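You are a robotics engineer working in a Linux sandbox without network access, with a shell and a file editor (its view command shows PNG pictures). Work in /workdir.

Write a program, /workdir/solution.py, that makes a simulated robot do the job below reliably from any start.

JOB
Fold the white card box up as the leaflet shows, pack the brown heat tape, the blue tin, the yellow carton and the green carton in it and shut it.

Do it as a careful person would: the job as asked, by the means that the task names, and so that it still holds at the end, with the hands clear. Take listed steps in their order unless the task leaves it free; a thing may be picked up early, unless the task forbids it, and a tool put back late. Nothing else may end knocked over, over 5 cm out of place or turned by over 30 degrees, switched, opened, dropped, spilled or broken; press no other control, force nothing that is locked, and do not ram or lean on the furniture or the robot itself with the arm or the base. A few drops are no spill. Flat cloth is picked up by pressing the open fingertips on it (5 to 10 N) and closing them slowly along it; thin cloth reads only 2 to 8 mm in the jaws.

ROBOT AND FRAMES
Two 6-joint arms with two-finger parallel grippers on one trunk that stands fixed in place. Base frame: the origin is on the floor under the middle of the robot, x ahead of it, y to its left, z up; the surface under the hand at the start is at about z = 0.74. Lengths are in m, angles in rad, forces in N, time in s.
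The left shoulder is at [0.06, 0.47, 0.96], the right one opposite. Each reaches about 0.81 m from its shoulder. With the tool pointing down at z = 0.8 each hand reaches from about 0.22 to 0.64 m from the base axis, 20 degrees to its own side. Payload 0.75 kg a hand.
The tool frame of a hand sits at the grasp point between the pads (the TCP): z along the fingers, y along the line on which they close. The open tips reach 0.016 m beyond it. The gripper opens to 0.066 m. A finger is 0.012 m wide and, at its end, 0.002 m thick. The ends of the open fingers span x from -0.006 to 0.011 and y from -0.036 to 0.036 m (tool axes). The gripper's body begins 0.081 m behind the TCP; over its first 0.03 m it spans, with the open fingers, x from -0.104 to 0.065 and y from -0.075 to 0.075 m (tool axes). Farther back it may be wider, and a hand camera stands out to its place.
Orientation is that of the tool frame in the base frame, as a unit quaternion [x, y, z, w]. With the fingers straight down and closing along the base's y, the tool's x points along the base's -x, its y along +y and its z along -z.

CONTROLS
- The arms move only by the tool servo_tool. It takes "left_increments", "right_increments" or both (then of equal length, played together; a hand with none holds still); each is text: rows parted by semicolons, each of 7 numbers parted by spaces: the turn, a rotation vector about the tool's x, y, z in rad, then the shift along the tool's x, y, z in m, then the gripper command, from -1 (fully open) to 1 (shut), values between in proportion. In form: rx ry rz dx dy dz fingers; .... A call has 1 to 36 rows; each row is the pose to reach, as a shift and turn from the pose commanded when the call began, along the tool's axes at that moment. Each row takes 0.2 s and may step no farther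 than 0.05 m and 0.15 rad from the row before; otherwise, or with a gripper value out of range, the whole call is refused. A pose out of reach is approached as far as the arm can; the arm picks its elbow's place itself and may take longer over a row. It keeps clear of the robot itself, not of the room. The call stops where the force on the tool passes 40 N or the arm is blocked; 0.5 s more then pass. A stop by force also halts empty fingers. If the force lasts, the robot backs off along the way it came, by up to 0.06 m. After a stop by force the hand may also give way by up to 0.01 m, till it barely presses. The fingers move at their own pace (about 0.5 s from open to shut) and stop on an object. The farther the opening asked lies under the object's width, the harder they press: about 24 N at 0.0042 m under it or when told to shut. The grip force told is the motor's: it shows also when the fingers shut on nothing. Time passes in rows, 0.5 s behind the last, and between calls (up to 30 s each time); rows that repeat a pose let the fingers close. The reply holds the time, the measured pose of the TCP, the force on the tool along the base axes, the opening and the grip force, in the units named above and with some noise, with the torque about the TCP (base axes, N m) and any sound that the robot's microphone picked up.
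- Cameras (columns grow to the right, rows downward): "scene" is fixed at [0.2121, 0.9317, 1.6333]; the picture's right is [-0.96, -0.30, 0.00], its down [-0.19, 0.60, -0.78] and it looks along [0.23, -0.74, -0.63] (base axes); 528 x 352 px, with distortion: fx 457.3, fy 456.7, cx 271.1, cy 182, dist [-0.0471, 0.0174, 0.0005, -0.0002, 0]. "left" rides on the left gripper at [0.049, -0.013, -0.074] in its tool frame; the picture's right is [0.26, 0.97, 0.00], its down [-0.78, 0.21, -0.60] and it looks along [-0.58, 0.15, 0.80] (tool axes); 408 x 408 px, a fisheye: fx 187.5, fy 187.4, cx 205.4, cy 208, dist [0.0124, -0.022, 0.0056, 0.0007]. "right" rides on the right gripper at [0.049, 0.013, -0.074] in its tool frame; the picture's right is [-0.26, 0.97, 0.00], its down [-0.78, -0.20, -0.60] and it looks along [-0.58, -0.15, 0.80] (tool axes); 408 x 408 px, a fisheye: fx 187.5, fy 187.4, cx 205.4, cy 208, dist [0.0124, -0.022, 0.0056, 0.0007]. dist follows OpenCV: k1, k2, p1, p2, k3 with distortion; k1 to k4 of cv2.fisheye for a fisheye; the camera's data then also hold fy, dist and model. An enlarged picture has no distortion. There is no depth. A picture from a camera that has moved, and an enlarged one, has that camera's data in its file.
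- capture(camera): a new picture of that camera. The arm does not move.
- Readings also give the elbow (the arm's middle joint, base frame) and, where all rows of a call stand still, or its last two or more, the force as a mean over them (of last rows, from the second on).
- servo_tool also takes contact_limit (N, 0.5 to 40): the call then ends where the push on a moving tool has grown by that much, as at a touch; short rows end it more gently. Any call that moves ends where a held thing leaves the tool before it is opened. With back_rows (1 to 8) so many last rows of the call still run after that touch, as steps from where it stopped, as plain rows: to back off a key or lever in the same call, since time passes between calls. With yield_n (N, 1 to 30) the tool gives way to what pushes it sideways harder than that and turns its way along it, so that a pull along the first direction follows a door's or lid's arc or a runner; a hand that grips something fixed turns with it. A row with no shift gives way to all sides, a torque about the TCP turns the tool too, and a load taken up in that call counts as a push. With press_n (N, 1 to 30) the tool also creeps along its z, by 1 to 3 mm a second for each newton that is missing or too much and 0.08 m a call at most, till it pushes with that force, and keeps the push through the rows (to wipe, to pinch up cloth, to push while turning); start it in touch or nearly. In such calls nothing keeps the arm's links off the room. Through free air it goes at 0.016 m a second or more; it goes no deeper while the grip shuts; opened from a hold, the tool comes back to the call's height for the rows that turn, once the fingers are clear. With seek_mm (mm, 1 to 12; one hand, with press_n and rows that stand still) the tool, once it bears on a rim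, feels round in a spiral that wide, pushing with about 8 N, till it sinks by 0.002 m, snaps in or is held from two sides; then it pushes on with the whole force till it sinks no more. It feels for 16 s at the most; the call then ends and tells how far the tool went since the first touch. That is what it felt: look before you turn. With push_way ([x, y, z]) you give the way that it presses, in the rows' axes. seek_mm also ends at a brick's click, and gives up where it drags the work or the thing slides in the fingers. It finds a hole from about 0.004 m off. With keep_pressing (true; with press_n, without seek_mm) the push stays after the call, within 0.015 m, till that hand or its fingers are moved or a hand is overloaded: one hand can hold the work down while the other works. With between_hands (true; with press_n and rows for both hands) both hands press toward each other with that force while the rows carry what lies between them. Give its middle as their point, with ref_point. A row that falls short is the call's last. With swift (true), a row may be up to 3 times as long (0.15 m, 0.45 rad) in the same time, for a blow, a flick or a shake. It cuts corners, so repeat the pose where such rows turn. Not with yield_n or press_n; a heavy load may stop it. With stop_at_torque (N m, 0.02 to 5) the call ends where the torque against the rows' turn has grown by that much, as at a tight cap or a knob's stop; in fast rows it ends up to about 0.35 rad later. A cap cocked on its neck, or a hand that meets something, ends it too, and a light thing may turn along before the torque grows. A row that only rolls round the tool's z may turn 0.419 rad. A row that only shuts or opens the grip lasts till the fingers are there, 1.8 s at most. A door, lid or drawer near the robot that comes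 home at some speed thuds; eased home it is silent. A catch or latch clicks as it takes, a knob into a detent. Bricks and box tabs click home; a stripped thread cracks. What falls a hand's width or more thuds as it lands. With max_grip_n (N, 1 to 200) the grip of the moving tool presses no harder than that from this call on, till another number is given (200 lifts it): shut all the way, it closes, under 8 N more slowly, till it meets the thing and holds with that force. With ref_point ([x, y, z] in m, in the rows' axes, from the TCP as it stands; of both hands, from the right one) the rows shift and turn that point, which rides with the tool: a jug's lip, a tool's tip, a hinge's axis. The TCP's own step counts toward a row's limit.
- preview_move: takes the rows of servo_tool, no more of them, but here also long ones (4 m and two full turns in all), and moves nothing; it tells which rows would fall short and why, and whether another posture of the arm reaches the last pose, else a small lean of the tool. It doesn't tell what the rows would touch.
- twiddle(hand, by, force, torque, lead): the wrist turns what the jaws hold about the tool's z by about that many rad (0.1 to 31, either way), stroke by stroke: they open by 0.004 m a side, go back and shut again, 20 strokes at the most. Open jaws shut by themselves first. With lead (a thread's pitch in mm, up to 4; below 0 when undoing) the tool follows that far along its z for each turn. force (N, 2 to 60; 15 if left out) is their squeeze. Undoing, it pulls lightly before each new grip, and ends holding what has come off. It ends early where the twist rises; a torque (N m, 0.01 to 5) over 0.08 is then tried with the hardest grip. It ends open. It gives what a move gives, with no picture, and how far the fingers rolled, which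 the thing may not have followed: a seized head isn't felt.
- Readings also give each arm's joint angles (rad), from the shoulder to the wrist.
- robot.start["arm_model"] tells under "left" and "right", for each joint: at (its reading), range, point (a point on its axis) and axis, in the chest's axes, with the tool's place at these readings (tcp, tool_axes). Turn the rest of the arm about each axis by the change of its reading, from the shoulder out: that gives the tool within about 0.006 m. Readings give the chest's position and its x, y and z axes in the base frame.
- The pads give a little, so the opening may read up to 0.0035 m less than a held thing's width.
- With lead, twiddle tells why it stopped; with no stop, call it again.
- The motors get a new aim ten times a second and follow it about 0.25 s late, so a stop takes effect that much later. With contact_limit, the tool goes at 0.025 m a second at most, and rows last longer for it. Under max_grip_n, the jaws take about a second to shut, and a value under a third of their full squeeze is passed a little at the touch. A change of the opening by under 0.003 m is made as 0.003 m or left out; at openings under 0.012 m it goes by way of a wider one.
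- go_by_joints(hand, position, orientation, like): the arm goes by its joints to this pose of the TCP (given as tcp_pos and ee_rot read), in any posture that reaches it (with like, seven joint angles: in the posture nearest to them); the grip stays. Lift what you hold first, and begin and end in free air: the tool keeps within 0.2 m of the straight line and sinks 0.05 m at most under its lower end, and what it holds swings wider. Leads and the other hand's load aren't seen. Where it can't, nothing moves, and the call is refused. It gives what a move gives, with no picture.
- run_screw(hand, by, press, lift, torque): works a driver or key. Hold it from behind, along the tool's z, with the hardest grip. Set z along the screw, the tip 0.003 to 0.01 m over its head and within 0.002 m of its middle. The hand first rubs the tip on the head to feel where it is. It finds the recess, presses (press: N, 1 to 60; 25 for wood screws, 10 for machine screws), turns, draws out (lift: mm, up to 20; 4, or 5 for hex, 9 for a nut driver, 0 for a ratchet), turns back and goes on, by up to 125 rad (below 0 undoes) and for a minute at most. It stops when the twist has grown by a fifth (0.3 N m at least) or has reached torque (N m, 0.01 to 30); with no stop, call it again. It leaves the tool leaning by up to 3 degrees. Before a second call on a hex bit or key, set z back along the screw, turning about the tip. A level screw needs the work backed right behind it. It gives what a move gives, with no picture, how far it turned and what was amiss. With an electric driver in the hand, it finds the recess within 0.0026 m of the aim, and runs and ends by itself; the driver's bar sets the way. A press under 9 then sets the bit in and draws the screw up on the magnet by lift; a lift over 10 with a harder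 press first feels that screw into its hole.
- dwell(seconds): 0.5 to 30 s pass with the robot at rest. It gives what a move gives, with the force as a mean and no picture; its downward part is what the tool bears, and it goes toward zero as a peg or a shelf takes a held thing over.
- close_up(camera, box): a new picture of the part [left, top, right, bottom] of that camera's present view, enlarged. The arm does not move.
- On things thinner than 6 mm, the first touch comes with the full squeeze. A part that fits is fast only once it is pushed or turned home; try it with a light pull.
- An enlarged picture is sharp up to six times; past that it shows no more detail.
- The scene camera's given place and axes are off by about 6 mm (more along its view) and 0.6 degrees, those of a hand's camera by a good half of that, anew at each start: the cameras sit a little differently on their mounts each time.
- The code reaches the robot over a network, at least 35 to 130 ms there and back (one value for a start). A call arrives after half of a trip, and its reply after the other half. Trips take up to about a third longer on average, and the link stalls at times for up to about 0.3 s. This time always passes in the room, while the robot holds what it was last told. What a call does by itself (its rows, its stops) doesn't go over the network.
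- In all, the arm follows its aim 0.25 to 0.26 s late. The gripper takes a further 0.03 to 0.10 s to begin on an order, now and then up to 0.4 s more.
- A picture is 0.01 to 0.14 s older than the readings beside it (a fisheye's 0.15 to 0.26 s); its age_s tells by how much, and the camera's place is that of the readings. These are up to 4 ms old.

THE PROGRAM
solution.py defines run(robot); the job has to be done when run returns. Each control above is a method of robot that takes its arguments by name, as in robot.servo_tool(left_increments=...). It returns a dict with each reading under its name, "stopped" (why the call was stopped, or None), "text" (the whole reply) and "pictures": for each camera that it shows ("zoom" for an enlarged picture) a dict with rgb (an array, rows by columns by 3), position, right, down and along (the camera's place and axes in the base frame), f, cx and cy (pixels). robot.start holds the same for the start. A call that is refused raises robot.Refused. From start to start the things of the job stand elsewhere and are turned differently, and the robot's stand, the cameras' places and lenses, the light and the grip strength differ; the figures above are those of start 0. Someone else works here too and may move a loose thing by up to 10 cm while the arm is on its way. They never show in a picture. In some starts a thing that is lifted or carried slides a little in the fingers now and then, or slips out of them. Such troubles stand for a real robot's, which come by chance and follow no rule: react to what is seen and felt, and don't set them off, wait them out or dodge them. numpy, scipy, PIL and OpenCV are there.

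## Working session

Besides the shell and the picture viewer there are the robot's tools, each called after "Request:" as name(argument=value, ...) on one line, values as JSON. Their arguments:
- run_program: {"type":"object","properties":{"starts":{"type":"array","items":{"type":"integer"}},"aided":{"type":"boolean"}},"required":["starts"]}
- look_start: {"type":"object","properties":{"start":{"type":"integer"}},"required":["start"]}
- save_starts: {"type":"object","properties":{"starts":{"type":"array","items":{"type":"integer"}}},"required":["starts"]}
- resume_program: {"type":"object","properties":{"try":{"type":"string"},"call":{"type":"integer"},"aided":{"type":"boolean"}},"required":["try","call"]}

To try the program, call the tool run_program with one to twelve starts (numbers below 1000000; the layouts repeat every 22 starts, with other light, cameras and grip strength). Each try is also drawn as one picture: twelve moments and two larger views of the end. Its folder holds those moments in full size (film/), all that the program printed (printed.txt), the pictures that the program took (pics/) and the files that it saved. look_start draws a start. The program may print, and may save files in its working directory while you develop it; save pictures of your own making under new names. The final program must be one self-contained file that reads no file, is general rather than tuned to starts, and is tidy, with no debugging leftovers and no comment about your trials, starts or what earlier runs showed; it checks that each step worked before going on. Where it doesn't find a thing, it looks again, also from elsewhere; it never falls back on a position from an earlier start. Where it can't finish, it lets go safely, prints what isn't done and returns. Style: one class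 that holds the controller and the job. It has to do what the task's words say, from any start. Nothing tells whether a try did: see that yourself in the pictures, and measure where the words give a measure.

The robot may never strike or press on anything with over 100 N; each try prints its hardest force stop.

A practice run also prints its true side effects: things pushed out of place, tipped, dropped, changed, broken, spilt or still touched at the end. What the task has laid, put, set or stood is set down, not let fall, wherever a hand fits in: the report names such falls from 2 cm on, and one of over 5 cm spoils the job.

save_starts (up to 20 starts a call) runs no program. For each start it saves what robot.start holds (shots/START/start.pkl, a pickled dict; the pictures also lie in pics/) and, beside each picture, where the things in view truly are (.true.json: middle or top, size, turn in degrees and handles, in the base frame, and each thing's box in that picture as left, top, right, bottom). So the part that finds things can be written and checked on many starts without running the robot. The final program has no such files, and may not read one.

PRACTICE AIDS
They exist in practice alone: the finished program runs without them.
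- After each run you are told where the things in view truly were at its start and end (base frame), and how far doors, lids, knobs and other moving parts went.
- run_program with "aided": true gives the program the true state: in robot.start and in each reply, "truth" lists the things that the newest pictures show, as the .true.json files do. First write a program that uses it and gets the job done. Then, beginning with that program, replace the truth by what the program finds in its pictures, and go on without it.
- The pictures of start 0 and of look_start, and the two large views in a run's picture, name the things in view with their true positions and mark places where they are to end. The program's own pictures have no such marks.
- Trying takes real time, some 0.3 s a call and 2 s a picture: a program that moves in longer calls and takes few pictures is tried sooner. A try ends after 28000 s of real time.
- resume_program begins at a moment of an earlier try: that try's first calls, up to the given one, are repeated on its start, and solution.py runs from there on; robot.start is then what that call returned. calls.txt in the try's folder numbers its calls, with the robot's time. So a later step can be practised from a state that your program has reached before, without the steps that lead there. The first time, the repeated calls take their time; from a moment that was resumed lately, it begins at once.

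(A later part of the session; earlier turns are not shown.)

```bash
cd /workdir && sed -n 400,800p src/c_job.py
```

```text
            return place, opening - 3.5 * MM

        self.hold_down('right', **FRONT_HOLD)
        start = self.front_shape()
        upright, over = np.maximum(start, (87, 14, 30)), np.maximum(start, (88, 48, 66))
        if start[1:].sum() < 60:
            first = self.astride(start, 28, 0.048, 10 * MM)
            path = [self.astride(a, 28, 0.048, 0, 2, 29 * MM) for a in np.linspace(start, upright, 6)]
        else:
            first = self.astride(start, 42, None, 6 * MM)
            path = [self.astride(a, lean, None, 6 * MM) for a, lean in zip(np.linspace(start, upright, 6), np.linspace(42, 28, 6))]
            first = first[0], first[1] + 16 * MM
        self.reach('left', shift(20 * MM * Z) @ first[0], first[1])
        self.move(speed=0.08, left=first)
        self.move(speed=0.05, hold=3, braced=True, left=path); self.peek('left', 'upright')
        self.move(speed=0.05, hold=3, braced=True, left=[self.astride(a, 28, 0.048, 0, 4, reach * MM) for a, reach in zip(np.linspace(upright, over, 6), np.linspace(29, 25, 6))])
        self.peek('left', 'down')
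        for stop in (((89, 50, 68), 28, 25), ((90, 55, 85), 16, 24), ((90, 58, 100), 9, 23), ((90, 62, 112), 6, 22), ((90, 64, 116), 4, 22)):
            self.move(speed=0.03, hold=2, left=pinch(*stop))
            self.note(stop[0], 'left'); self.peek('left', 'pinch')
        held = self.planned('left')
        for grip, lean, down in ((10, -8, 8), (6, -12, 12), (4, -4, 12), (4, -12, 16), (10, 0, 12), (6, -14, 16)):
            if self.heard.count('click') < 2:
                rocked = about(apply(held, TIP), self.box()[:3, 0], -lean * DEG) @ held
                self.move(speed=0.03, hold=6, grip=grip, left=(rocked, 0, -down * Z))
                self.note((grip, lean, down), 'left'); self.peek('left', 'rock')
        self.move(speed=0.03, hold=2, left=(held, 24 * MM))
        self.move(speed=0.06, hold=2, left=shift(45 * MM * Z) @ held)
        for name, angle in zip(FRONT, (90, 83, 96)):
            self.expect(name, angle, 6 if self.heard.count('click') < 2 else 2)
        for side in '+-':
            self.expect('front ear' + side, 90, 2)
        self.look('left')

    def fold_front(self):
        def locked():
            return self.heard.count('click') >= 2 and self.fold('front') > 84 and self.front_shape().sum() > 255

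        self.until('raising the front wall', lambda: self.fold('front') > 25, self.raise_front, FRONT)
        self.until('locking the front wall', locked, self.roll_front, FRONT)
        for hand in HANDS:
            self.stand_by(hand)

    # ------------------------------------------------------------ the back wall and the lid

    def raise_back(self, attempt):
        """Swing the lid and the back wall up by the near wing."""
        top, rest = 76, 45

        def pinch(back, opening=0.0, up=0.0):
            R = self.box()[:3, :3] @ self.leaning('right', np.interp(back, (0, top), (10, -18)))
            tip = apply(self.frames_with(back=back)['wing-'], (-0.0963, -0.16, 0)) + R[:, 2] * 6 * MM + up * Z
            return pose(R, tip - R @ TIP), opening

        start = self.fold('back')
        self.reach('right', *pinch(start, 0.03, 0.04))
        self.hold_down('left', 0.03, 0.02, lean=26, opening=0.04, force=14)
        self.move(speed=0.05, right=pinch(start, 0.03))
        self.move(speed=0.01, grip=8, hold=4, right=pinch(start, 0, MM))
        self.move(speed=0.05, grip=8, hold=25, right=[pinch(a) for a in np.linspace(start, top, 11)])
        self.note('lifted', 'right'); self.peek('right', 'lifted')
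        self.move(speed=0.06, grip=8, right=[pinch(a) for a in np.linspace(top, rest, 5)])
        free = pinch(rest)[0]
        self.move(speed=0.06, hold=2, right=[(free, 0.025), shift(self.box()[:3, :3] @ (0, 0.025, 0.03)) @ free])
        self.expect('back', 33, 7)
        self.expect('lid', 0, 3)
        self.look('right', MM)

    def bring_lid(self):
        """Push the back wall upright and the lid most of the way over, while the left hand keeps the box in place."""
        R = self.box()[:3, :3] @ self.leaning('right', 55)

        def under(back, lid):
            end = apply(self.frames_with(back=back, lid=lid)['lid'], (0, -0.244, -CARD / 2))
            return pose(R, end - R @ np.array([-8.2, 0, -4]) * MM), 0.04

        def behind(back, lid, along, force=0.0):
            frame = self.frames_with(back=back, lid=lid)['lid']
            return pose(R, apply(frame, (0, -0.1097 - along, -CARD / 2 - 4 * MM)) - R @ TIP), 0.04, force * frame[:3, 2]

        steady = self.leaning('left', 42)
        self.reach('left', self.at((0, 0.068, 0.075), steady), 0.05, hold=2)
        self.expect('back', self.fold('back'), 4)
        self.look('left')
        on = self.at((0, 0.068, 0.043), steady)
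        self.move(speed=0.03, hold=1, left=[on, (on, 0.05, self.box()[:3, :3] @ (0, -2, -12))])
        back = self.fold('back')
        first = under(back - 6, 0)
        self.reach('right', shift(self.box()[:3, :3] @ (0, -0.02, 0.005)) @ first[0], 0.04)
        self.move(speed=0.06, hold=2, right=[first, under(back, 0), under(back + 6, 4), under(back + 13, 9),
                                             behind(back + 20, 14, 0.113), behind(back + 26, 14, 0.08), behind(66, 12, 0.05, 1)])
        self.move(speed=0.05, hold=2, right=[behind(*a, 0.048, 2) for a in ((78, 16), (88, 32), (90, 45), (90, 58), (90, 72))])
        self.expect('back', 88, 2)
        self.expect('lid', 66, 6)
        for side in '+-':
            self.expect('back ear' + side, 90, 2)
        self.move(speed=0.03, hold=1, left=[(shift(MM * Y) @ on, 0.05), self.at((0, 0.095, 0.065), steady)])

    def roof(self, lid, flap, wider=0.0, up=0.0):
        """The left hand astride the lid's end: one fingertip on the lid, the other on the flap."""
        frames = self.frames_with(back=89, lid=lid, flap=flap)
        on_lid, on_flap = apply(frames['lid'], (0, -0.2266, -CARD / 2)), apply(frames['flap'], (0, -0.2616, -CARD / 2))
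        x = -self.box()[:3, 0]
        z = np.cross(x, unit(on_flap - on_lid))
        R = axes(-np.sign(z[2]) * z, x)
        return pose(R, (on_lid + on_flap) / 2 - up * R[:, 2] - R @ TIP), np.linalg.norm(on_flap - on_lid) + wider

    def tuck_flap(self):
        """With the right hand behind the back wall, the left bends the flap in past the front wall and presses the lid home."""
        forward_ = self.box()[:3, 1]

        def backstop(off, height, force=0.0):
            return self.at((0, -0.0765 - off, height), self.leaning('right', 48)), 0.05, force * forward_

        def bend(lid, flap, force, down=0.0):
            return *self.roof(lid, flap), -force * forward_ - down * Z

        flap = self.fold('flap')
        self.reach('left', *self.roof(self.fold('lid'), flap, 0.02, 0.04), hold=2)
        self.look('left')
        lid = self.fold('lid') + 4
        self.move(speed=0.03, hold=2, left=[self.roof(lid - 4, flap, 0.014, 0.025), self.roof(lid, flap, 0.014)])
        away = shift(8 * MM * (Z - forward_)) @ self.planned('right')
        self.move(speed=0.05, hold=1, right=[away, backstop(0.012, 0.052), backstop(0.012, 0.03), backstop(0, 0.03)])
        self.peek('left', 'behind')
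        self.move(speed=0.012, hold=3, left=[bend(70, flap, 0), bend(72, 108, 1.8)], right=[backstop(0, 0.03), backstop(0, 0.03, 1.8)])
        self.peek('left', 'bent')
        self.move(speed=0.02, hold=3, left=[bend(79, 108, 1.8), bend(85, 108, 1.8, 2)])
        self.peek('left', 'low')
        level = axes(-Z, -X)
        self.move(speed=0.02, hold=3, left=[bend(85, 108, 0, 1), (self.at((0, 0.057, 0.05), turn(-X * 8 * DEG) @ level), 0.03, -2 * Z),
                                            self.at((0, 0.054, 0.046), level), (self.at((0, 0.054, 0.0395), level), 0.03, -10 * Z)])
        self.note('pressed', 'left'); self.peek('left', 'pressed')
        self.move(speed=0.05, right=(shift(0.02 * Z - 0.03 * forward_) @ self.planned('right'), 0.05))

    def shut_lid(self, attempt):
        self.bring_lid()
        self.tuck_flap()
        self.let_go('left')
        for name, spread in (('back', 4), ('lid', 6), ('flap', 2), ('wing+', 2), ('wing-', 2)):
            self.expect(name, 90, spread)
        self.overlook('left')
        self.look('left')

    # ------------------------------------------------------------ the things to pack

    def find_items(self):
        """Look over the table, from one place after another, till all the things to pack have been seen."""
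        best = {item.name: 0.0 for item in self.items}
        for hand, ahead in (('left', 22), ('right', 22), ('left', 0), ('right', 0), ('left', -15), ('right', 35)):
            self.overlook(hand, ahead)
            view = self.picture(hand)
            for item in self.items:
                place, fill = self.see_item(view, item, np.array([0.48, 0.05, TABLE_Z]), 0.36)
                self.tell(item, place, fill)
                if fill > best[item.name]:
                    item.pose, best[item.name] = self.resting(place), fill
            if min(best.values()) > 0.6:
                break
        missing = [name for name, fill in best.items() if fill < 0.4]
        if missing:
            raise Trouble(f'the {missing[0]} cannot be found')
        self.free_x = max(self.free_x, *(item.pose[0, 3] for item in self.items))

    def resting(self, place):
        """A thing's pose with its foot on the box's floor or on the table, whichever is under it."""
        inside = covers(0, apply(inv(self.box()), place[None, :3, 3]))[0]
        return shift((TABLE_Z + inside * CARD - place[2, 3]) * Z) @ place

    def grasp(self, place, heading, lean, height=4 * MM):
        """Tool pose at a thing in this place, leaning towards the heading, where the hand's camera is."""
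        R = turn(Z * heading) @ turn(Y * lean * DEG) @ axes(-Z, X)
        return pose(R, place[:3, 3] + (height + 5 * MM * np.sin(lean * DEG)) * Z - R @ TIP)

    def room(self, hand, tool, opening, item):
        """How much room a hand has in this pose among the box, the other things and the stands behind them."""
        if not in_reach(self.arm[hand], tool):
            return -np.inf
        fingers, body = apply(tool, finger_points(opening)), apply(tool, HAND_BODY)
        frames, others = self.frames(), [other for other in self.items if other is not item]
        return min(distance_to_box(frames, fingers[fingers[:, 2] > TABLE_Z + 0.012]), distance_to_box(frames, body) - 6 * MM,
                   body[:, 2].min() - TABLE_Z - 0.02, self.free_x + 0.04 - (body[:, 0] - 0.55 * (body[:, 2] - TABLE_Z)).max(),
                   *(distance_to_item(other, fingers) for other in others))

    def best_hold(self, item, start, goal, carried):
        """The hand, and its heading and lean at the start and at the goal, that leave most room; None if there is none."""
        def costs(hand, place, heading, opening):
            rooms = {lean: self.room(hand, self.grasp(place, heading, lean, height), opening, item) for lean in leans}
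            return {lean: abs(lean - 12) / 2 + 6 * max(6 - room / MM, 0) for lean, room in rooms.items() if room > 0}

        options = []
        leans, height = (range(0, 31, 6), 4 * MM) if carried else (range(0, 46, 9), ITEM_HEIGHT)
        openings = item.width + np.array([14, 6]) * MM if carried else (item.span, item.span)
        for hand in HANDS:
            home = np.arctan2(*(self.arm[hand].point[1] - start[:3, 3])[1::-1])
            headings = home + np.arange(-3, 4) * 20 * DEG
            if carried and not item.round:
                headings = rotvec(start)[2] + np.array([0, np.pi])
            for heading in (h for h in headings if abs(wrap(h - home)) < 110 * DEG):
                turned = rotvec(goal)[2] + SIDE[hand] * np.pi / 2 if carried else heading
                starts = costs(hand, start, heading, openings[0])
                ends = costs(hand, goal, turned, openings[1]) if starts else {}
                options += [SimpleNamespace(cost=starts[a] + ends[b] + abs(a - b) + 8 * abs(wrap(heading - turned)), hand=hand,
                                            heading=heading, turned=turned, lean=a, end=b, height=height, opening=openings[0])
                            for a in starts for b in ends if not carried or abs(a - b) < 7]
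        return min(options, key=lambda option: option.cost, default=None)

    def see_again(self, hand, item, near, span):
        place, fill = self.see_item(self.picture(hand), item, near[:3, 3], span)
        self.tell(item, place, fill)
        if fill < 0.4:
            raise Setback('it is not where it was')
        return place

    def approach(self, item, hold):
        """Bring a hand down to a thing, after a close look has shown that it still lies there."""
        hand = hold.hand
        self.note_plan(item, hold)
        self.stand_by(OTHER[hand])
        self.reach(hand, self.lifted(hand, self.grasp(item.pose, hold.heading, hold.lean), 45 * MM), JAW_MAX, hold=3)
        place = self.see_again(hand, item, item.pose, 0.04)
        turned = 0 if item.round else wrap(2 * rotvec(place @ inv(item.pose))[2]) / 2
        if np.linalg.norm(gap(place, item.pose)[:3]) > 12 * MM or abs(turned) > 12 * DEG:
            raise Setback('it has been moved')
        item.pose, hold.heading = place, hold.heading + turned
        self.move(speed=0.06, hold=1, **{hand: (self.grasp(place, hold.heading, hold.lean, 23 * MM), hold.opening)})
        self.settle(hand, within=1.5 * MM)
        self.move(speed=0.04, hold=1, **{hand: self.grasp(place, hold.heading, hold.lean, hold.height)})
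        self.settle(hand, within=2 * MM, tries=1)
        self.note('at', hand)

    def leave(self, hand, item, place):
        """Lift a hand off a thing, and see where that has come to lie."""
        start = self.planned(hand)
        self.move(speed=0.08, hold=3, **{hand: [start, self.lifted(hand, start, 45 * MM), (self.lifted(hand, start, 60 * MM), JAW_MAX)]})
        item.pose = self.see_again(hand, item, place, 0.04)

    def free_track(self, item, step):
        """Whether a thing can slide so far without meeting the box, the other things or what lies around."""
        x, y, _ = item.pose[:3, 3] + step
        if x > self.free_x or not min(-0.16, item.pose[1, 3]) <= y <= max(0.25, item.pose[1, 3]):
            return False
        track = np.concatenate([item_rim(item, shift(t * step) @ item.pose) for t in np.linspace(0.3, 1, 6)])
        return (all(distance_to_item(other, track) > 3 * MM for other in self.items if other is not item)
                and distance_to_box(self.frames(), track + CARD / 2 * Z) > 2 * MM)

    def shove(self, item, suits):
        """Slide a thing under the fingertips to the nearest free place that suits."""
        ways = [turn(Z * angle) @ X for angle in np.arange(0, 360, 15) * DEG]
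        for step in (far * way for far in np.arange(0.015, 0.17, 0.01) for way in ways):
            goal = shift(step) @ item.pose
            hold = self.free_track(item, step) and suits(goal) and self.best_hold(item, item.pose, goal, carried=False)
            if hold:
                break
        else:
            raise Trouble(f'there is no free place for the {item.name}')
        self.approach(item, hold)
        start, end = self.planned(hold.hand), self.grasp(goal, hold.heading, hold.end, hold.height)
        push = 2 * unit(step) - 5 * Z
        self.move(speed=0.05, hold=2, **{hold.hand: [(start, None, -5 * Z), (blend(start, end, 0.1), None, push), (end, None, push)]})
        self.note('shoved', hold.hand)
        self.leave(hold.hand, item, goal)

    def check_hold(self, hand, item):
        if not -6 * MM < self.opening[hand] - item.width < 5 * MM:
            raise Setback('it is not in the fingers')

    def carry(self, item, goal, hold):
        """Take a thing, carry it just over the height of the box's walls, and set it down at the goal."""
        hand, in_box = hold.hand, inv(self.box()) @ goal
        self.approach(item, hold)
        self.play({hand: [(self.plan[hand], 0, np.zeros(3))]}, hold=6, max_grip_n=ITEM_GRIP)
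        self.note('gripped', hand, item.width)
        self.check_hold(hand, item)
        self.carrying = True
        start, over = (shift((TABLE_Z + CARRY - place[2, 3]) * Z) @ place for place in (item.pose, goal))
        path = [self.grasp(start, hold.heading, hold.lean), self.grasp(over, hold.turned, hold.end)]
        u, v, _ = apply(inv(self.box()), item.pose[:3, 3])
        if u > 0.1 and v < -0.06:
            beside = shift(self.box()[:3, :3] @ (0.125 - u, -0.05 - v, 0)) @ start
            path.insert(1, self.lifted(hand, self.grasp(beside, rotvec(goal)[2] + SIDE[hand] * 115 * DEG, max(hold.lean, hold.end)), 0))
        in_hand = apply(inv(self.tool(hand)), item.pose[:3, 3])
        in_hand[1] = 0
        higher = shift(self.miss(hand)[2] * Z)
        self.move(speed=0.1, hold=3, grip=ITEM_GRIP, **{hand: [higher @ stop for stop in path]})
        self.check_hold(hand, item)
        view = self.look(hand)
        held, fill = self.see_item(view, item, apply(self.tool(hand), in_hand), 0.015)
        self.tell(item, held, fill)
        slid = apply(inv(self.tool(hand)), held[:3, 3])[0] - in_hand[0]
        if fill > 0.4 and abs(slid) > 4 * MM:
            in_hand[0] += slid
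        goal = self.box() @ in_box
        down = self.grasp(goal, hold.turned, hold.end)
        down = shift(goal[:3, 3] - apply(down, in_hand)) @ down
        self.move(speed=0.05, hold=1, grip=ITEM_GRIP, **{hand: [shift(40 * MM * Z) @ down, shift(22 * MM * Z) @ down]})
        self.settle(hand, within=1.2 * MM, max_grip_n=ITEM_GRIP)
        self.move(speed=0.03, hold=2, grip=ITEM_GRIP, **{hand: [down, (down, 0, -2 * Z)]})
        self.note('down', hand)
        self.carrying = False
        self.move(speed=0.03, hold=3, **{hand: (down, item.width + 6 * MM)})
        self.leave(hand, item, goal)

    def bring(self, what, item, done, move):
        """Move a thing till it is where it is wanted, finding everything anew if it gets lost on the way."""
        def step(attempt):
            try:
                move(item)
            except Setback as setback:
                print(f'{what}: {setback}')
                self.withdraw()
                self.find_box()
                self.find_items()

        self.until(what, lambda: done(item), step, tries=8)

    def clear_way(self, places):
        """Set aside the things that lie where the blank or the fingers will be at these working places."""
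        poses = [blend(a, b, t) for a, b in zip([self.box()] + places, places) for t in np.linspace(0.2, 1, 5)]
        swept = np.concatenate([apply(box, RIMS.at) for box in poses] + [apply(box, FINGER_SPOTS) for box in places])
        for item in self.items:
            self.bring(f'setting the {item.name} aside', item, lambda item: distance_to_item(item, swept) > 3 * MM,
                       lambda item: self.shove(item, lambda place: distance_to_item(item, swept, place) > 10 * MM))

    def inside(self, item, place):
        u, v = np.abs(apply(inv(self.box()), item_corners(item, place))[:, :2] - (0, -5 * MM)).max(0)
        return u < 70 * MM and v < 63 * MM

    def slot(self, item):
        """The free place in the box that is nearest to the one meant for a thing."""
        steps = sorted(((u, v) for u in np.arange(-0.07, 0.071, 0.005) for v in np.arange(-0.07, 0.071, 0.005)), key=np.linalg.norm)
        for step in steps:
            goal = self.box() @ shift((*(item.slot + step), CARD / 2))
            place = goal @ pose(turn(Z * np.pi / 2))
            if self.inside(item, place) and all(distance_to_item(other, item_rim(item, place)) > 2 * MM for other in self.items if other is not item):
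                return goal
        raise Trouble(f'there is no room in the box for the {item.name}')

    def packed(self, item):
        """In its place in the box, or in the box where the fingers cannot get at it."""
        return self.inside(item, item.pose) and (np.linalg.norm(gap(item.pose, self.slot(item))[:2]) < 12 * MM
                                                 or not self.best_hold(item, item.pose, self.slot(item), carried=True))

    def pack_item(self, item):
        def handy(place):
            nearby = [shift(5 * MM * way) @ place for way in (X, -X, Y, -Y)]
            return all(self.best_hold(item, start, goal, carried=True) for start in nearby)

        goal = self.slot(item)
        hold = self.best_hold(item, item.pose, goal, carried=True)
        if hold:
            self.carry(item, goal, hold)
        else:
            self.shove(item, handy)

    def pack(self):
        self.find_items()
        for item in self.items:
            self.bring(f'packing the {item.name}', item, self.packed, self.pack_item)
        for hand in HANDS:
            self.stand_by(hand)

    # ------------------------------------------------------------ the job

    def prepare_table(self):
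        self.get_bearings()
        x = np.clip(self.box()[0, 3], 0.372, 0.397)
        self.places = [pose(turn(Z * yaw * DEG), (x, y, TABLE_Z + CARD / 2)) for y, yaw in ((0.063, -5), (0.105, 0), (0.06, -5))]
        self.find_items()
        self.clear_way(self.places)
        self.slide_box(self.places[0])

    def make_lid(self):
        self.slide_box(self.places[1])
        self.crease_lid()
        self.slide_box(self.places[2])
        self.until('raising the back wall', lambda: self.fold('back') > 22, self.raise_back, ['back', 'lid'])

    def shut(self):
        self.until('shutting the lid', lambda: self.fold('back') > 80 and self.fold('back') + self.fold('lid') > 174,
                   self.shut_lid, ['back', 'lid'], tries=3)

    def steps(self):
        return [('making room', self.prepare_table), ('folding the sides', self.fold_sides), ('folding the ears', self.fold_ears),
                ('folding the front wall', self.fold_front), ('folding the back wall and the lid', self.make_lid),
                ('packing', self.pack), ('shutting the box', self.shut)]
```

```bash
cd /workdir && cat src/dev.py && cat exp/e40.py exp/all.py && cat dev/off.py && cat dev/t17.py
```

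```text
# ================================================================ development only
import pickle, os, sys, traceback
np.set_printoptions(precision=1, suppress=True, linewidth=200, floatmode='fixed')
TRUE_NAMES = {'front wall': 'front', 'wall top': 'top', 'inner wall': 'inner', 'back wall': 'back', 'lid': 'lid', 'lid flap': 'flap',
              'left side': 'side+', 'right side': 'side-', 'left front ear': 'front ear+', 'right front ear': 'front ear-',
              'left back ear': 'back ear+', 'right back ear': 'back ear-', 'left lid wing': 'wing+', 'right lid wing': 'wing-'}
SNAPS, LOOKS, LOG = {}, [], []
HELP, PEEK = True, True


def log(*a):
    LOG.append(' '.join(map(str, a)))


class Counter:
    def __init__(self, robot, n=0):
        self._r, self.n, self.last = robot, n, robot.start
        self.start, self.Refused = robot.start, robot.Refused

    def __getattr__(self, k):
        def f(**kw):
            self.n += 1
            self.last = getattr(self._r, k)(**kw)
            return self.last
        return f


class Dev(BoxPacker):
    verbose, stage = False, 0

    def truth(self):
        out = {}
        for t in self.robot.last.get('truth') or []:
            n = t['name'].replace('white card box ', '')
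            if n in TRUE_NAMES: out[TRUE_NAMES[n]] = t['now']
            elif t['name'] == 'white card box': out['box'] = t
            else: out[t['name']] = t
        return out

    def picture(self, hand):
        self.view = BoxPacker.picture(self, hand)
        return self.view

    def look(self, hand, slid=3 * MM):
        before = pickle.dumps(self.state()); failed = None; who = sys._getframe(1).f_code.co_name
        try: BoxPacker.look(self, hand, slid)
        except Setback as e: failed = e
        t, view, b = self.truth(), self.view, self.x[SLOT['box']]
        share = view.hit @ view.rims.weight / (view.rims.weight.sum() + 3)
        LOOKS.append(dict(n=self.robot.n, who=who, hand=hand, slid=slid, state=before, truth=t))
        s = '#%d %s %s %.0f %.0f %.1f fit %.2f/%.0f' % (self.robot.n, who, hand[0], b[0] * 1000, b[1] * 1000, b[5] / DEG, share, view.rims.weight.sum())
        if 'box' in t:
            c = t['box']['centre']; yaw = wrap((t['box']['yaw'] - 180) * DEG)
            s += ' (T%+.0f %+.0f %+.0f%s)' % ((c[0] - b[0]) * 1000, (c[1] - b[1]) * 1000, (yaw - b[5]) / DEG, ' tilt %s' % t['box']['tilt'] if t['box']['tilt'] else '')
        bad = False
        for n in PANELS.names[1:]:
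            a = t.get(n, self.fold(n)); said = self.__dict__.setdefault('said', {})
            off = n in t and abs(self.fold(n) - a) > 2.5
            if abs(a - said.get(n, 0)) > 1.4 or off:
                s += ' | %s %s%.0f' % (n, '%.0f/T' % self.fold(n) if off else '' if n in t else '~', a); said[n] = a
            if HELP and n in t and abs(self.fold(n) - a) > 4: self.expect(n, a, 1.5); bad = True
        log(s + (' FAILED' if failed else '')); self.snap()
        if failed or bad: self.overlay(view, who)
        if failed and HELP and 'box' in t and np.linalg.norm(b[:2] - c[:2]) < .015 and slid < .03:
            for n in PANELS.names[1:]:
                if n in t: self.expect(n, t[n], 1)
            self.fit_box(view); failed = None
        if failed: raise failed
        return view

    def overlay(self, view, tag):
        im = cv2.resize(view.rgb[:, :, ::-1], None, fx=2, fy=2, interpolation=cv2.INTER_CUBIC)
        if hasattr(view, 'hit'):
            for p, hit in zip(view.rims.pixels, view.hit):
                cv2.circle(im, tuple(int(round((c + .5) * 2 - .5)) for c in p), 1, (0, 200, 0) if hit else (0, 0, 255), -1)
        cv2.imwrite('o%03d_%s.jpg' % (self.robot.n, tag), im)

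    def peek(self, hand, tag):
        if not PEEK: return
        self.robot.capture(camera=hand); t = self.truth(); said = self.__dict__.setdefault('said', {}); s = ''
        for n in PANELS.names[1:]:
            if n in t and abs(t[n] - said.get(n, 0)) > 1.4: s += ' | %s %.0f' % (n, t[n]); said[n] = t[n]
        if 'box' in t:
            d = (t['box']['centre'][:2] - self.box()[:2, 3]) * 1000
            s += ' (T%+.0f %+.0f%s)' % (*d, ' tilt %s' % t['box']['tilt'] if t['box']['tilt'] else '')
        log('  #%d %s%s' % (self.robot.n, tag, s)); self.snap()

    def tell(self, item, place, fill):
        t = self.truth().get(item.name); s = ''
        if t: s = ' (T%+.0f %+.0f %+.0f%s tilt %s)' % (*(t['centre'] - place[:3, 3] - .008 * Z) * 1000, '' if item.round else ' %+.0f' % (wrap(2 * (t['yaw'] * DEG - rotvec(place)[2])) / 2 / DEG), t['tilt'])
        log('  #%d %s %s %.0f %.0f fill %.2f%s box %s' % (self.robot.n, sys._getframe(1 + (sys._getframe(1).f_code.co_name == 'see_again')).f_code.co_name, item.name.split()[0], *place[:2, 3] * 1000, fill, s, apply(inv(self.box()), place[:3, 3])[:2] * 1000))

    def note_plan(self, item, p):
        log('  plan', item.name, p.hand, 'heading %.0f>%.0f lean %d>%d cost %.0f' % (p.heading / DEG, p.turned / DEG, p.lean, p.end, p.cost))

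    def after_call(self, aims):
        self.snap()
        if self.verbose:
            B = self.box()
            log('  #%d' % self.robot.n, *['%s tip %s miss %s w %.1f/%.0fN F %s' % (h[0], apply(inv(B) @ self.tool(h), TIP) * 1000, B[:3, :3].T @ self.miss(h) * 1000, self.opening[h] * 1000, self.reply[h + '_grip_force'], B[:3, :3].T @ self.reply[h + '_force']) for h in aims])
        for line in self.reply['text'].split('\n'):
            if any(w in line for w in ('sound', 'click', 'thud', 'heard', 'short')): log('  #%d' % self.robot.n, line[:200])
        if self.reply['stopped']: log('  #%d STOP' % self.robot.n, [f.name for f in traceback.extract_stack()][-5:-2], self.reply['stopped'][:100])

    def state(self):
        d = {k: v for k, v in self.__dict__.items() if k not in ('robot', 'view', 'reply', 'items')}
        d['reply'] = {k: v for k, v in self.reply.items() if k not in ('pictures', 'truth', 'arm_model')}
        d['items'] = [i.pose for i in self.items]
        return d

    def snap(self):
        SNAPS[self.robot.n] = pickle.dumps((self.robot.n, self.state()))

    def save(self, tag):
        self.snap(); log('CHECKPOINT', tag, 'call', self.robot.n, 't', self.reply['time_s'])
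        import zlib
        open('snaps.z', 'wb').write(zlib.compress(pickle.dumps((SNAPS, LOOKS)), 1)); open('log.txt', 'w').write('\n'.join(LOG) + '\n')

    @classmethod
    def load(cls, robot, n, d):
        self = cls.__new__(cls); self.__dict__.update(d); self.robot = Counter(robot, n); self.items = make_items()
        for i, p in zip(self.items, d['items']): i.pose = p
        return self

    def note(self, tag, hand, expect=None):
        B = self.box()[:3, :3].T
        log('   #%d %s %s w %.1f%s/%.0fN miss %s F %s' % (self.robot.n, tag, hand[0], self.opening[hand] * 1000, '' if expect is None else '(%.1f)' % (expect * 1000), self.reply[hand + '_grip_force'], B @ self.miss(hand) * 1000, np.round(B @ self.reply[hand + '_force']).astype(int)))

    def go(self, last=7):
        for k, (what, step) in enumerate(self.steps()):
            if self.stage <= k < last:
                step(); self.stage = k + 1; self.save(what)
        if last == 7: self.withdraw()


def run(robot):
    j = Dev.load(robot, *pickle.loads(CK)) if 'CK' in globals() else Dev(Counter(robot))
    try:
        job(j)
    except Exception as e:
        log(traceback.format_exc()[-900:]); print('FAIL stage', j.stage, repr(e))
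    j.save('end')


def job(j):
    j.free_x = .6
    j.roll_front(0)
    log(j.heard)


def job(j):
    j.go()
"""offline(start, box) -> a Dev whose moves are only checked for reach and clearance. usage: exec(open('dev/off.py').read())"""
import glob, pickle
exec(''.join(open(f).read() for f in sorted(glob.glob('/workdir/src/[a-c]_*.py'))) + open('/workdir/src/dev.py').read())
from scipy.spatial import ConvexHull, cKDTree
def _box(x, y, z, step=5):
    g = np.array(np.meshgrid(*[np.linspace(a, b, int((b - a) / step) + 2) for a, b in (x, y, z)])).reshape(3, -1).T
    lo, hi = g.min(0), g.max(0)
    return g[((g == lo) | (g == hi)).any(1)] * MM
BODY = {'rail': _box((-22, 22), (-75, 75), (-110, -81)), 'dummy': _box((-106, -55), (-22, 22), (-135, -84)), 'cam': _box((30, 65), (-25, 25), (-100, -66)), 'palm': _box((-40, 40), (-40, 40), (-230, -110))}
def hand_points(opening):
    out = dict(BODY)
    for s in (1, -1):
        r = finger_corners(s, opening).reshape(4, 4, 3); pts = []
        for a, b in zip(r, r[1:]):
            for t in np.linspace(0, 1, 14):
                c = a + t * (b - a)
                for i, k in ((0, 1), (1, 3), (3, 2), (2, 0)): pts += [c[i] + w * (c[k] - c[i]) for w in (0, .25, .5, .75)]
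        out['f%+d' % s] = np.array(pts)
    return out
class Off(Dev):
    quiet = False; talk = True; working = (); current = None
    def play(self, routes, hold=0, **options):
        import inspect
        worst = {}
        def see(k, d, what):
            if k not in worst or d < worst[k][0]: worst[k] = (d, what)
        self.last_hand = list(routes)[0]; n = max(len(r) for r in routes.values()); self.rows += n + hold; self.robot.n += 1
        for k in range(n):
            was = {h: apply(self.tool(h), TIP) for h in routes}
            for h, rows in routes.items():
                self.plan[h], self.asked[h], self.push[h] = rows[min(k, len(rows) - 1)]
                self.q[h], self.opening[h] = self.plan[h], max(self.asked[h], 0)
                T, _, pts = forward(self.arm[h], self.q[h])
                self.elbow = min(self.elbow, self.q[h][2]); see('wristbend', abs(self.q[h][4]) / DEG * MM, h[0]); see('elbow', self.q[h][2] / DEG * MM, h[0])
            if self.quiet: continue
            P = {h: {n_: apply(self.tool(h), p) for n_, p in hand_points(self.opening[h]).items()} for h in HANDS}
            names = {h: np.concatenate([[n_] * len(p) for n_, p in P[h].items()]) for h in HANDS}
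            A = {h: np.concatenate(list(P[h].values())) for h in HANDS}
            for h in HANDS:
                p = apply(inv(self.tool(h)), A[OTHER[h]])
                for n_, b in BODY.items():
                    e = np.maximum(b.min(0) - p, p - b.max(0)); d = np.where(e.max(1) < 0, e.max(1), np.linalg.norm(np.maximum(e, 0), axis=1))
                    see('hands', d.min(), h[0] + n_ + '/' + names[OTHER[h]][d.argmin()])
            d, i = cKDTree(np.r_[P['left']['f+1'], P['left']['f-1']]).query(np.r_[P['right']['f+1'], P['right']['f-1']], distance_upper_bound=.04)
            if d.min() < 1: see('hands', d.min(), 'fingers')
            for h in routes:
                for n_ in BODY:
                    see('table', P[h][n_][:, 2].min() - TABLE_Z, h[0] + n_)
                    low = P[h][n_][P[h][n_][:, 2] < .842]
                    if len(low): see('stand', low[:, 0].min() - .172, h[0] + n_)
                    for i_, F in enumerate(self.frames()):
                        p = apply(inv(F), P[h][n_]); o = PANELS.outward[i_]
                        e = np.maximum((p[:, :2] @ o.T - (PANELS.outline[i_] * o).sum(1)).max(1), 0)
                        see('box', np.hypot(e, p[:, 2]).min(), h[0] + n_ + '/' + PANELS.names[i_])
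                d = apply(self.tool(h), TIP) - was[h]; down = d[2] < -.8 * np.linalg.norm(d) and not self.push[h].any()
                for i_, F in enumerate(self.frames()):
                    if not down or abs(F[2, 2]) > .98 and F[2, 3] < TABLE_Z + .01 or (PANELS.names[i_] in self.working and not down): continue
                    p = apply(inv(F), np.r_[P[h]['f+1'], P[h]['f-1']]); o = PANELS.outward[i_]
                    e = np.maximum((p[:, :2] @ o.T - (PANELS.outline[i_] * o).sum(1)).max(1), 0)
                    see('F:' + PANELS.names[i_], np.hypot(e, p[:, 2]).min() - CARD / 2, h[0])
                if self.items[0].pose is not None:
                    fing = np.r_[P[h]['f+1'], P[h]['f-1']]
                    for it in self.items:
                        if it is not self.current: see('I', distance_to_item(it, A[h]), h[0] + it.name[:2])
                    if self.current is not None:
                        see('FB', distance_to_box(self.frames(), fing[fing[:, 2] > TABLE_Z + .012]), h[0])
                    if self.carrying:
                        if self.inhand is None: self.inhand = inv(self.inhand_tool) @ self.current.pose
                        r = item_rim(self.current, self.tool(h) @ self.inhand)
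                        if r[:, 2].min() > TABLE_Z + .012: see('CB', distance_to_box(self.frames(), np.r_[r, r + .008 * Z]), self.current.name[:2])
                    else: self.inhand, self.inhand_tool = None, self.tool(h)
        lim = {'hands': 30, 'table': 30, 'stand': 20, 'box': 15, 'wristbend': 15, 'elbow': 35}
        bad = ['%s %.0f %s' % (k, d * 1000, w) for k, (d, w) in worst.items() if d * 1000 < lim.get(k, 6)]
        for k, (d, w) in worst.items():
            if k not in self.worst or d < self.worst[k][0]: self.worst[k] = (d, w, inspect.stack()[2].function)
        if bad and self.talk: print('  ', [f.function for f in inspect.stack()[1:4]][::-1], inspect.stack()[2].lineno, '; '.join(bad))
    def take(self, r):
        if r is not None: Dev.take(self, r)
    def note(self, *a, **k): pass
    def settle(self, *a, **k): pass
    def look(self, hand, slid=0):
        self.robot.n += 1; self.pics += 1
        d = np.diag(self.cov).copy(); d[SLOT['folds']] = 1e-6; self.cov = np.diag(d)
    def picture(self, hand): self.robot.n += 1; self.pics += 1
    def learn_white(self, view): pass
    def fit_fingers(self, *a): pass
    def tell(self, *a): pass
    def check_hold(self, *a): pass
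    def note_plan(self, item, p):
        self.current = item
        self.plans.append('%s%s %s %.0f l%d>%d c%.0f' % ('SHOVE ' * (p.height > .01), item.name[:2], p.hand[0], p.heading / DEG, p.lean, p.end, p.cost))
    def see_item(self, view, item, centre, span):
        return (item.pose if span > .1 else shift(centre)), 1
    def see_again(self, hand, item, near, span):
        self.robot.n += 1; self.pics += 1
        return near @ pose(turn(Z * np.pi / 2)) if sys._getframe(2).f_code.co_name == 'carry' and near is not item.pose else near
    def roll_front(self, k):
        Dev.roll_front(self, k); self.heard = 'click click'
    def recover(self, c): raise Trouble('setback')
    def find_box(self): raise Trouble('setback')
    def peek(self, *a, **k): pass
    def save(self, tag):
        if self.talk: print('--', tag, 'calls', self.robot.n, 'rows', self.rows, 'pics', self.pics)
def offline(start=7, box=(.39, .06, -5)):
    j = Off(Counter(SimpleNamespace(start=pickle.load(open('/workdir/shots/%d/start.pkl' % start, 'rb')), Refused=Exception, dwell=lambda **k: None, close_up=lambda **k: {'pictures': {'zoom': pickle.load(open('/workdir/shots/0/start.pkl', 'rb'))['pictures']['left']}})))
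    j.x[SLOT['box'][[0, 1, 5]]] = box[0], box[1], box[2] * DEG
    j.rows, j.elbow, j.worst, j.pics, j.plans = 0, 9, {}, 0, []
    for h, s in (('left', 1), ('right', -1)):
        j.q[h] = j.joints_for(h, pose(axes(-Z, s * Y), (0.3, s * 0.4, 0.98))); j.start_from_rest(h)
    return j
def scan(fn, boxes, folds={}, quiet=False):
    for b in boxes:
        j = offline(7, b); j.talk = False; j.quiet = quiet
        for n, a in folds.items(): j.expect(n, a, 1)
        try: fn(j); end = 'ok'
        except Trouble as e:
            import traceback; end = 'FAIL ' + '>'.join(f.name for f in traceback.extract_tb(e.__traceback__)[1:])
        lim = {'hands': 30, 'table': 30, 'stand': 20, 'box': 15, 'wristbend': 25, 'elbow': 45}
        print(b, end, '; '.join('%s %.0f %s@%s' % (k, d * 1000, w, f) for k, (d, w, f) in j.worst.items() if d * 1000 < lim.get(k, 6)))

import json
def layout(s):
    T = {t['name']: t for c in ('scene', 'left', 'right') for t in json.load(open('/workdir/shots/%d/pics/000_%s.true.json' % (s, c)))['things']}
    t = T['white card box']; j = offline(s, (*t['centre'][:2], wrap((t['yaw'] - 180) * DEG) / DEG))
    for it in j.items: it.pose = pose(turn(Z * T[it.name]['yaw'] * DEG), (*T[it.name]['centre'][:2], TABLE_Z))
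    return j

import zlib
def run_data(prefix):
    """snaps, looks, and {call number: picture dict} of a run"""
    d = glob.glob('/workdir/runs/%s*' % prefix)[0] if '_start' not in prefix else '/workdir/runs/' + prefix
    S, L = pickle.loads(zlib.decompress(open(d + '/snaps.z', 'rb').read()))
    calls = [int(l.split()[0]) for l in open(d + '/calls.txt') if l.split()[-1] in ('capture', 'close_up')]
    files = sorted(f for f in glob.glob(d + '/pics/*.png') if '/000_' not in f)
    return S, L, dict(zip(calls[-len(files):], files))
def load_pic(f):
    p = json.load(open(f[:-3] + 'json')); p['rgb'] = cv2.imread(f)[:, :, ::-1].copy(); return p
def restore(blob, cls=None):
    st = pickle.loads(blob); st = st if isinstance(st, tuple) else (0, st)
    return (cls or Dev).load(SimpleNamespace(start={}, Refused=Exception), *st)
exec(open('/workdir/dev/off.py').read())
def draw(j,stops,name):
    tiles=[]
    for shape,(T,op,_) in stops:
        im=np.full((400,400,3),255,np.uint8); B=inv(j.box()); P=lambda p:(int((p[1]-.02)*3500),int(380-p[2]*3500))
        fr=j.frames_with(**dict(zip(FRONT,shape)))
        for n,a,b in (('base',0.02,.0716),('front',.0716,.1097),('top',.1097,.1164),('inner',.1164,.1545)):
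            cv2.line(im,P(apply(B@fr[n],(0,a,0))),P(apply(B@fr[n],(0,b,0))),(150,150,150),9)
        cv2.rectangle(im,P((0,.067,.0025)),P((0,.0698,.0352)),(0,160,0),-1)
        for s in (1,-1):
            c=apply(B@T,finger_corners(s,op)); cv2.polylines(im,[cv2.convexHull(np.array([P(p) for p in c]))],True,(0,0,200),1)
        cv2.putText(im,'%s w%.0f'%(np.round(shape).astype(int),op*1000),(5,15),0,.5,(0,0,0),1); tiles.append(im)
    tiles+=[0*tiles[0]]*(-len(tiles)%4)
    cv2.imwrite(name,np.vstack([np.hstack(tiles[i:i+4]) for i in range(0,len(tiles),4)]))
if __name__=='__main__':
    j=layout(7)
    S=[(s,j.astride(s,28,.048)) for s in ((46,3,13),(87,14,30),(88,45,70),(51,56,52))]+[(s,j.astride(s,l,reach=r*MM)) for s,l,r in (((51,56,52),28,27),((88,56,52),28,27),((89,50,70),24,26),((90,55,85),12,25),((90,58,100),6,25),((90,62,112),6,25),((90,62,118),4,25),((90,80,100),-4,25))]
    draw(j,S,'tmp/m.png')
```

```bash
cd /workdir && python3 dev/t17.py && cat runs/063*/log.txt && grep -n "roll_front\|upright\|down\|pinch\|rock\|click" runs/061_start7/log.txt | sed -n 1,100p
```

```text
  #169 upright | front 91 | top 11 | inner 24 (T+6 +0)
  #171 down | front 78 | top 80 | inner 32 (T+6 +0)
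   #172 (89, 50, 68) l w 30.4/5N miss [-2.3  1.4 -0.2] F [-10   8   4]
  #173 pinch | front 86 | top 82 (T+6 +0)
  #174 STOP ['job', 'roll_front', 'move'] stopped in row 8 (left hand): the held thing left the tool; the commanded pose is now the measured o
   #175 (90, 55, 85) l w 21.5/3N miss [-0.8  1.0  0.3] F [-4  5  2]
  #176 pinch | front 88 | top 94 | inner 43 | side- 90 | front ear+ 90 (T+6 +0)
   #177 (90, 58, 100) l w 15.1/10N miss [-0.5  0.5  1.4] F [-7  8  3]
  #178 pinch | top 98 | inner 58 (T+6 +0)
   #179 (90, 62, 112) l w 14.7/21N miss [-0.6 -2.7  2.3] F [-5  5  1]
  #180 pinch (T+6 +0)
   #181 (90, 64, 116) l w 14.7/21N miss [-0.7 -3.9  2.6] F [-5  6  2]
  #182 pinch (T+6 +0)
   #183 (10, -8, 8) l w 16.1/12N miss [-0.3 -3.7  3.1] F [-5  4 13]
  #184 rock (T+6 +0)
   #185 (6, -12, 12) l w 17.7/8N miss [-0.2 -3.6  2.5] F [-1  3 18]
  #186 rock (T+6 +0)
   #187 (4, -4, 12) l w 17.5/2N miss [-0.7 -4.1  0.5] F [  7 -10   5]
  #188 rock (T+6 +0)
   #189 (4, -12, 16) l w 19.5/6N miss [-0.8 -4.6 -1.4] F [-3  3 18]
  #190 rock (T+6 +0)
   #191 (10, 0, 12) l w 17.5/9N miss [-2.2 -4.9 -2.8] F [ 10 -15  -1]
  #192 rock (T+5 +0)
   #193 (6, -14, 16) l w 21.1/8N miss [-2.4 -4.6 -3.4] F [-2  3 16]
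  #194 rock (T+5 +0)
#197 roll_front l 383 54 1.0 fit 0.62/55 (T+5 -0 +0) | front 93/T51 | top 75/T57 | inner 93/T45 | side- 88 | front ear- 88

CHECKPOINT end call 197 t 382.0
23:#47 hold_down r 400 55 -4.5 fit 0.95/157 (T+3 +3 +1)
35:#78 hold_down r 387 56 -1.4 fit 0.83/146 (T+4 +3 +0) | side- 87
44:#103 hold_down l 384 59 -0.4 fit 0.84/229 (T+5 +0 +0)
51:#122 hold_down r 387 57 -0.4 fit 0.78/171 (T+2 +1 +0)
65:#158 hold_down r 385 54 0.0 fit 0.75/155 (T+4 +1 -0)
69:  #169 down | front 83 | top 84 | inner 32 | front ear- 89 (T+6 +0)
70:  #171 STOP ['until', 'roll_front', 'move'] stopped in row 6 (left hand): the held thing left the tool; the commanded pose is now the measured o
72:  #175 pinch | front 88 | top 98 | inner 57 | side- 90 | front ear+ 89 (T+6 +0)
74:  #178 pinch | top 96 | inner 61 (T+6 +0)
76:  #181 pinch | inner 63 (T+6 +0)
78:  #183 rock (T+6 +0)
80:  #185 rock (T+6 +0)
82:  #187 rock (T+6 +0)
84:  #189 rock (T+6 +0)
86:  #191 rock (T+6 +0)
88:  #193 rock | top 94 (T+5 +0)
90:  #195 rock | front 91 | top 86 | inner 72 (T+5 +0)
91:  #196 STOP ['until', 'roll_front', 'move'] stopped in row 3 (left hand): the held thing left the tool; the commanded pose is now the measured o
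92:#199 roll_front l 383 54 0.3 fit 0.38/51 (T+5 +0 +1) | front 90/T51 | top 83/T56 | inner 96/T52 | side- 88 FAILED
93:  #203 down (T+5 +2)
95:  #208 pinch | front 74 | top 13 | inner 106 (T+5 +1)
97:  #211 pinch | front 63 | top 15 (T+5 +1)
99:  #214 pinch | front 68 | top 18 | side- 91 | front ear+ 95 | front ear- 96 (T+5 +1)
101:  #216 rock | top 22 | inner 103 (T+5 +1)
103:  #218 rock | front 66 | top 31 | inner 94 (T+5 +1)
105:  #220 rock | top 38 | inner 88 | front ear+ 91 | front ear- 91 (T+5 +1)
107:  #222 rock | front 62 | front ear+ 88 | front ear- 88 (T+5 +1)
109:  #224 rock | front 65 | side- 89 (T+5 +1)
111:  #226 rock | front 57 (T+5 +1)
113:  #228 rock | front 67 | top 34 | front ear- 90 (T+5 +0)
114:#231 roll_front l 383 52 0.4 fit 0.00/32 (T+6 -2 +1 tilt 18) | front 90/T42 | top 83/T25 | inner 96 | back 0/T18 | side- 88 | front ear- 90/T87 FAILED
115:  #235 down | front 79 | top 35 | inner 99 | back 7 | side- 92 | front ear+ 89 | front ear- 92 (T+3 +6)
116:  #236 STOP ['until', 'roll_front', 'move'] stopped in row 6 (left hand): the held thing left the tool; the commanded pose is now the measured o
118:  #241 pinch | front 88 | top 62 | side- 88 | front ear- 89 (T+4 +5)
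119:  #242 STOP ['until', 'roll_front', 'move'] stopped in row 3 (left hand): the held thing left the tool; the commanded pose is now the measured o
121:  #245 pinch | front 89 | top 66 | inner 108 (T+5 +3)
123:  #248 pinch | top 79 | inner 102 (T+5 +3)
125:  #250 rock (T+5 +3)
127:  #252 rock (T+6 +3)
128:  #253 heard: click, click
130:  #254 rock (T+6 +3)
131:#257 roll_front l 384 53 2.8 fit 0.75/72 (T+5 +2 +0) | top 83/T78 | inner 96/T101 | back 18/T7
```

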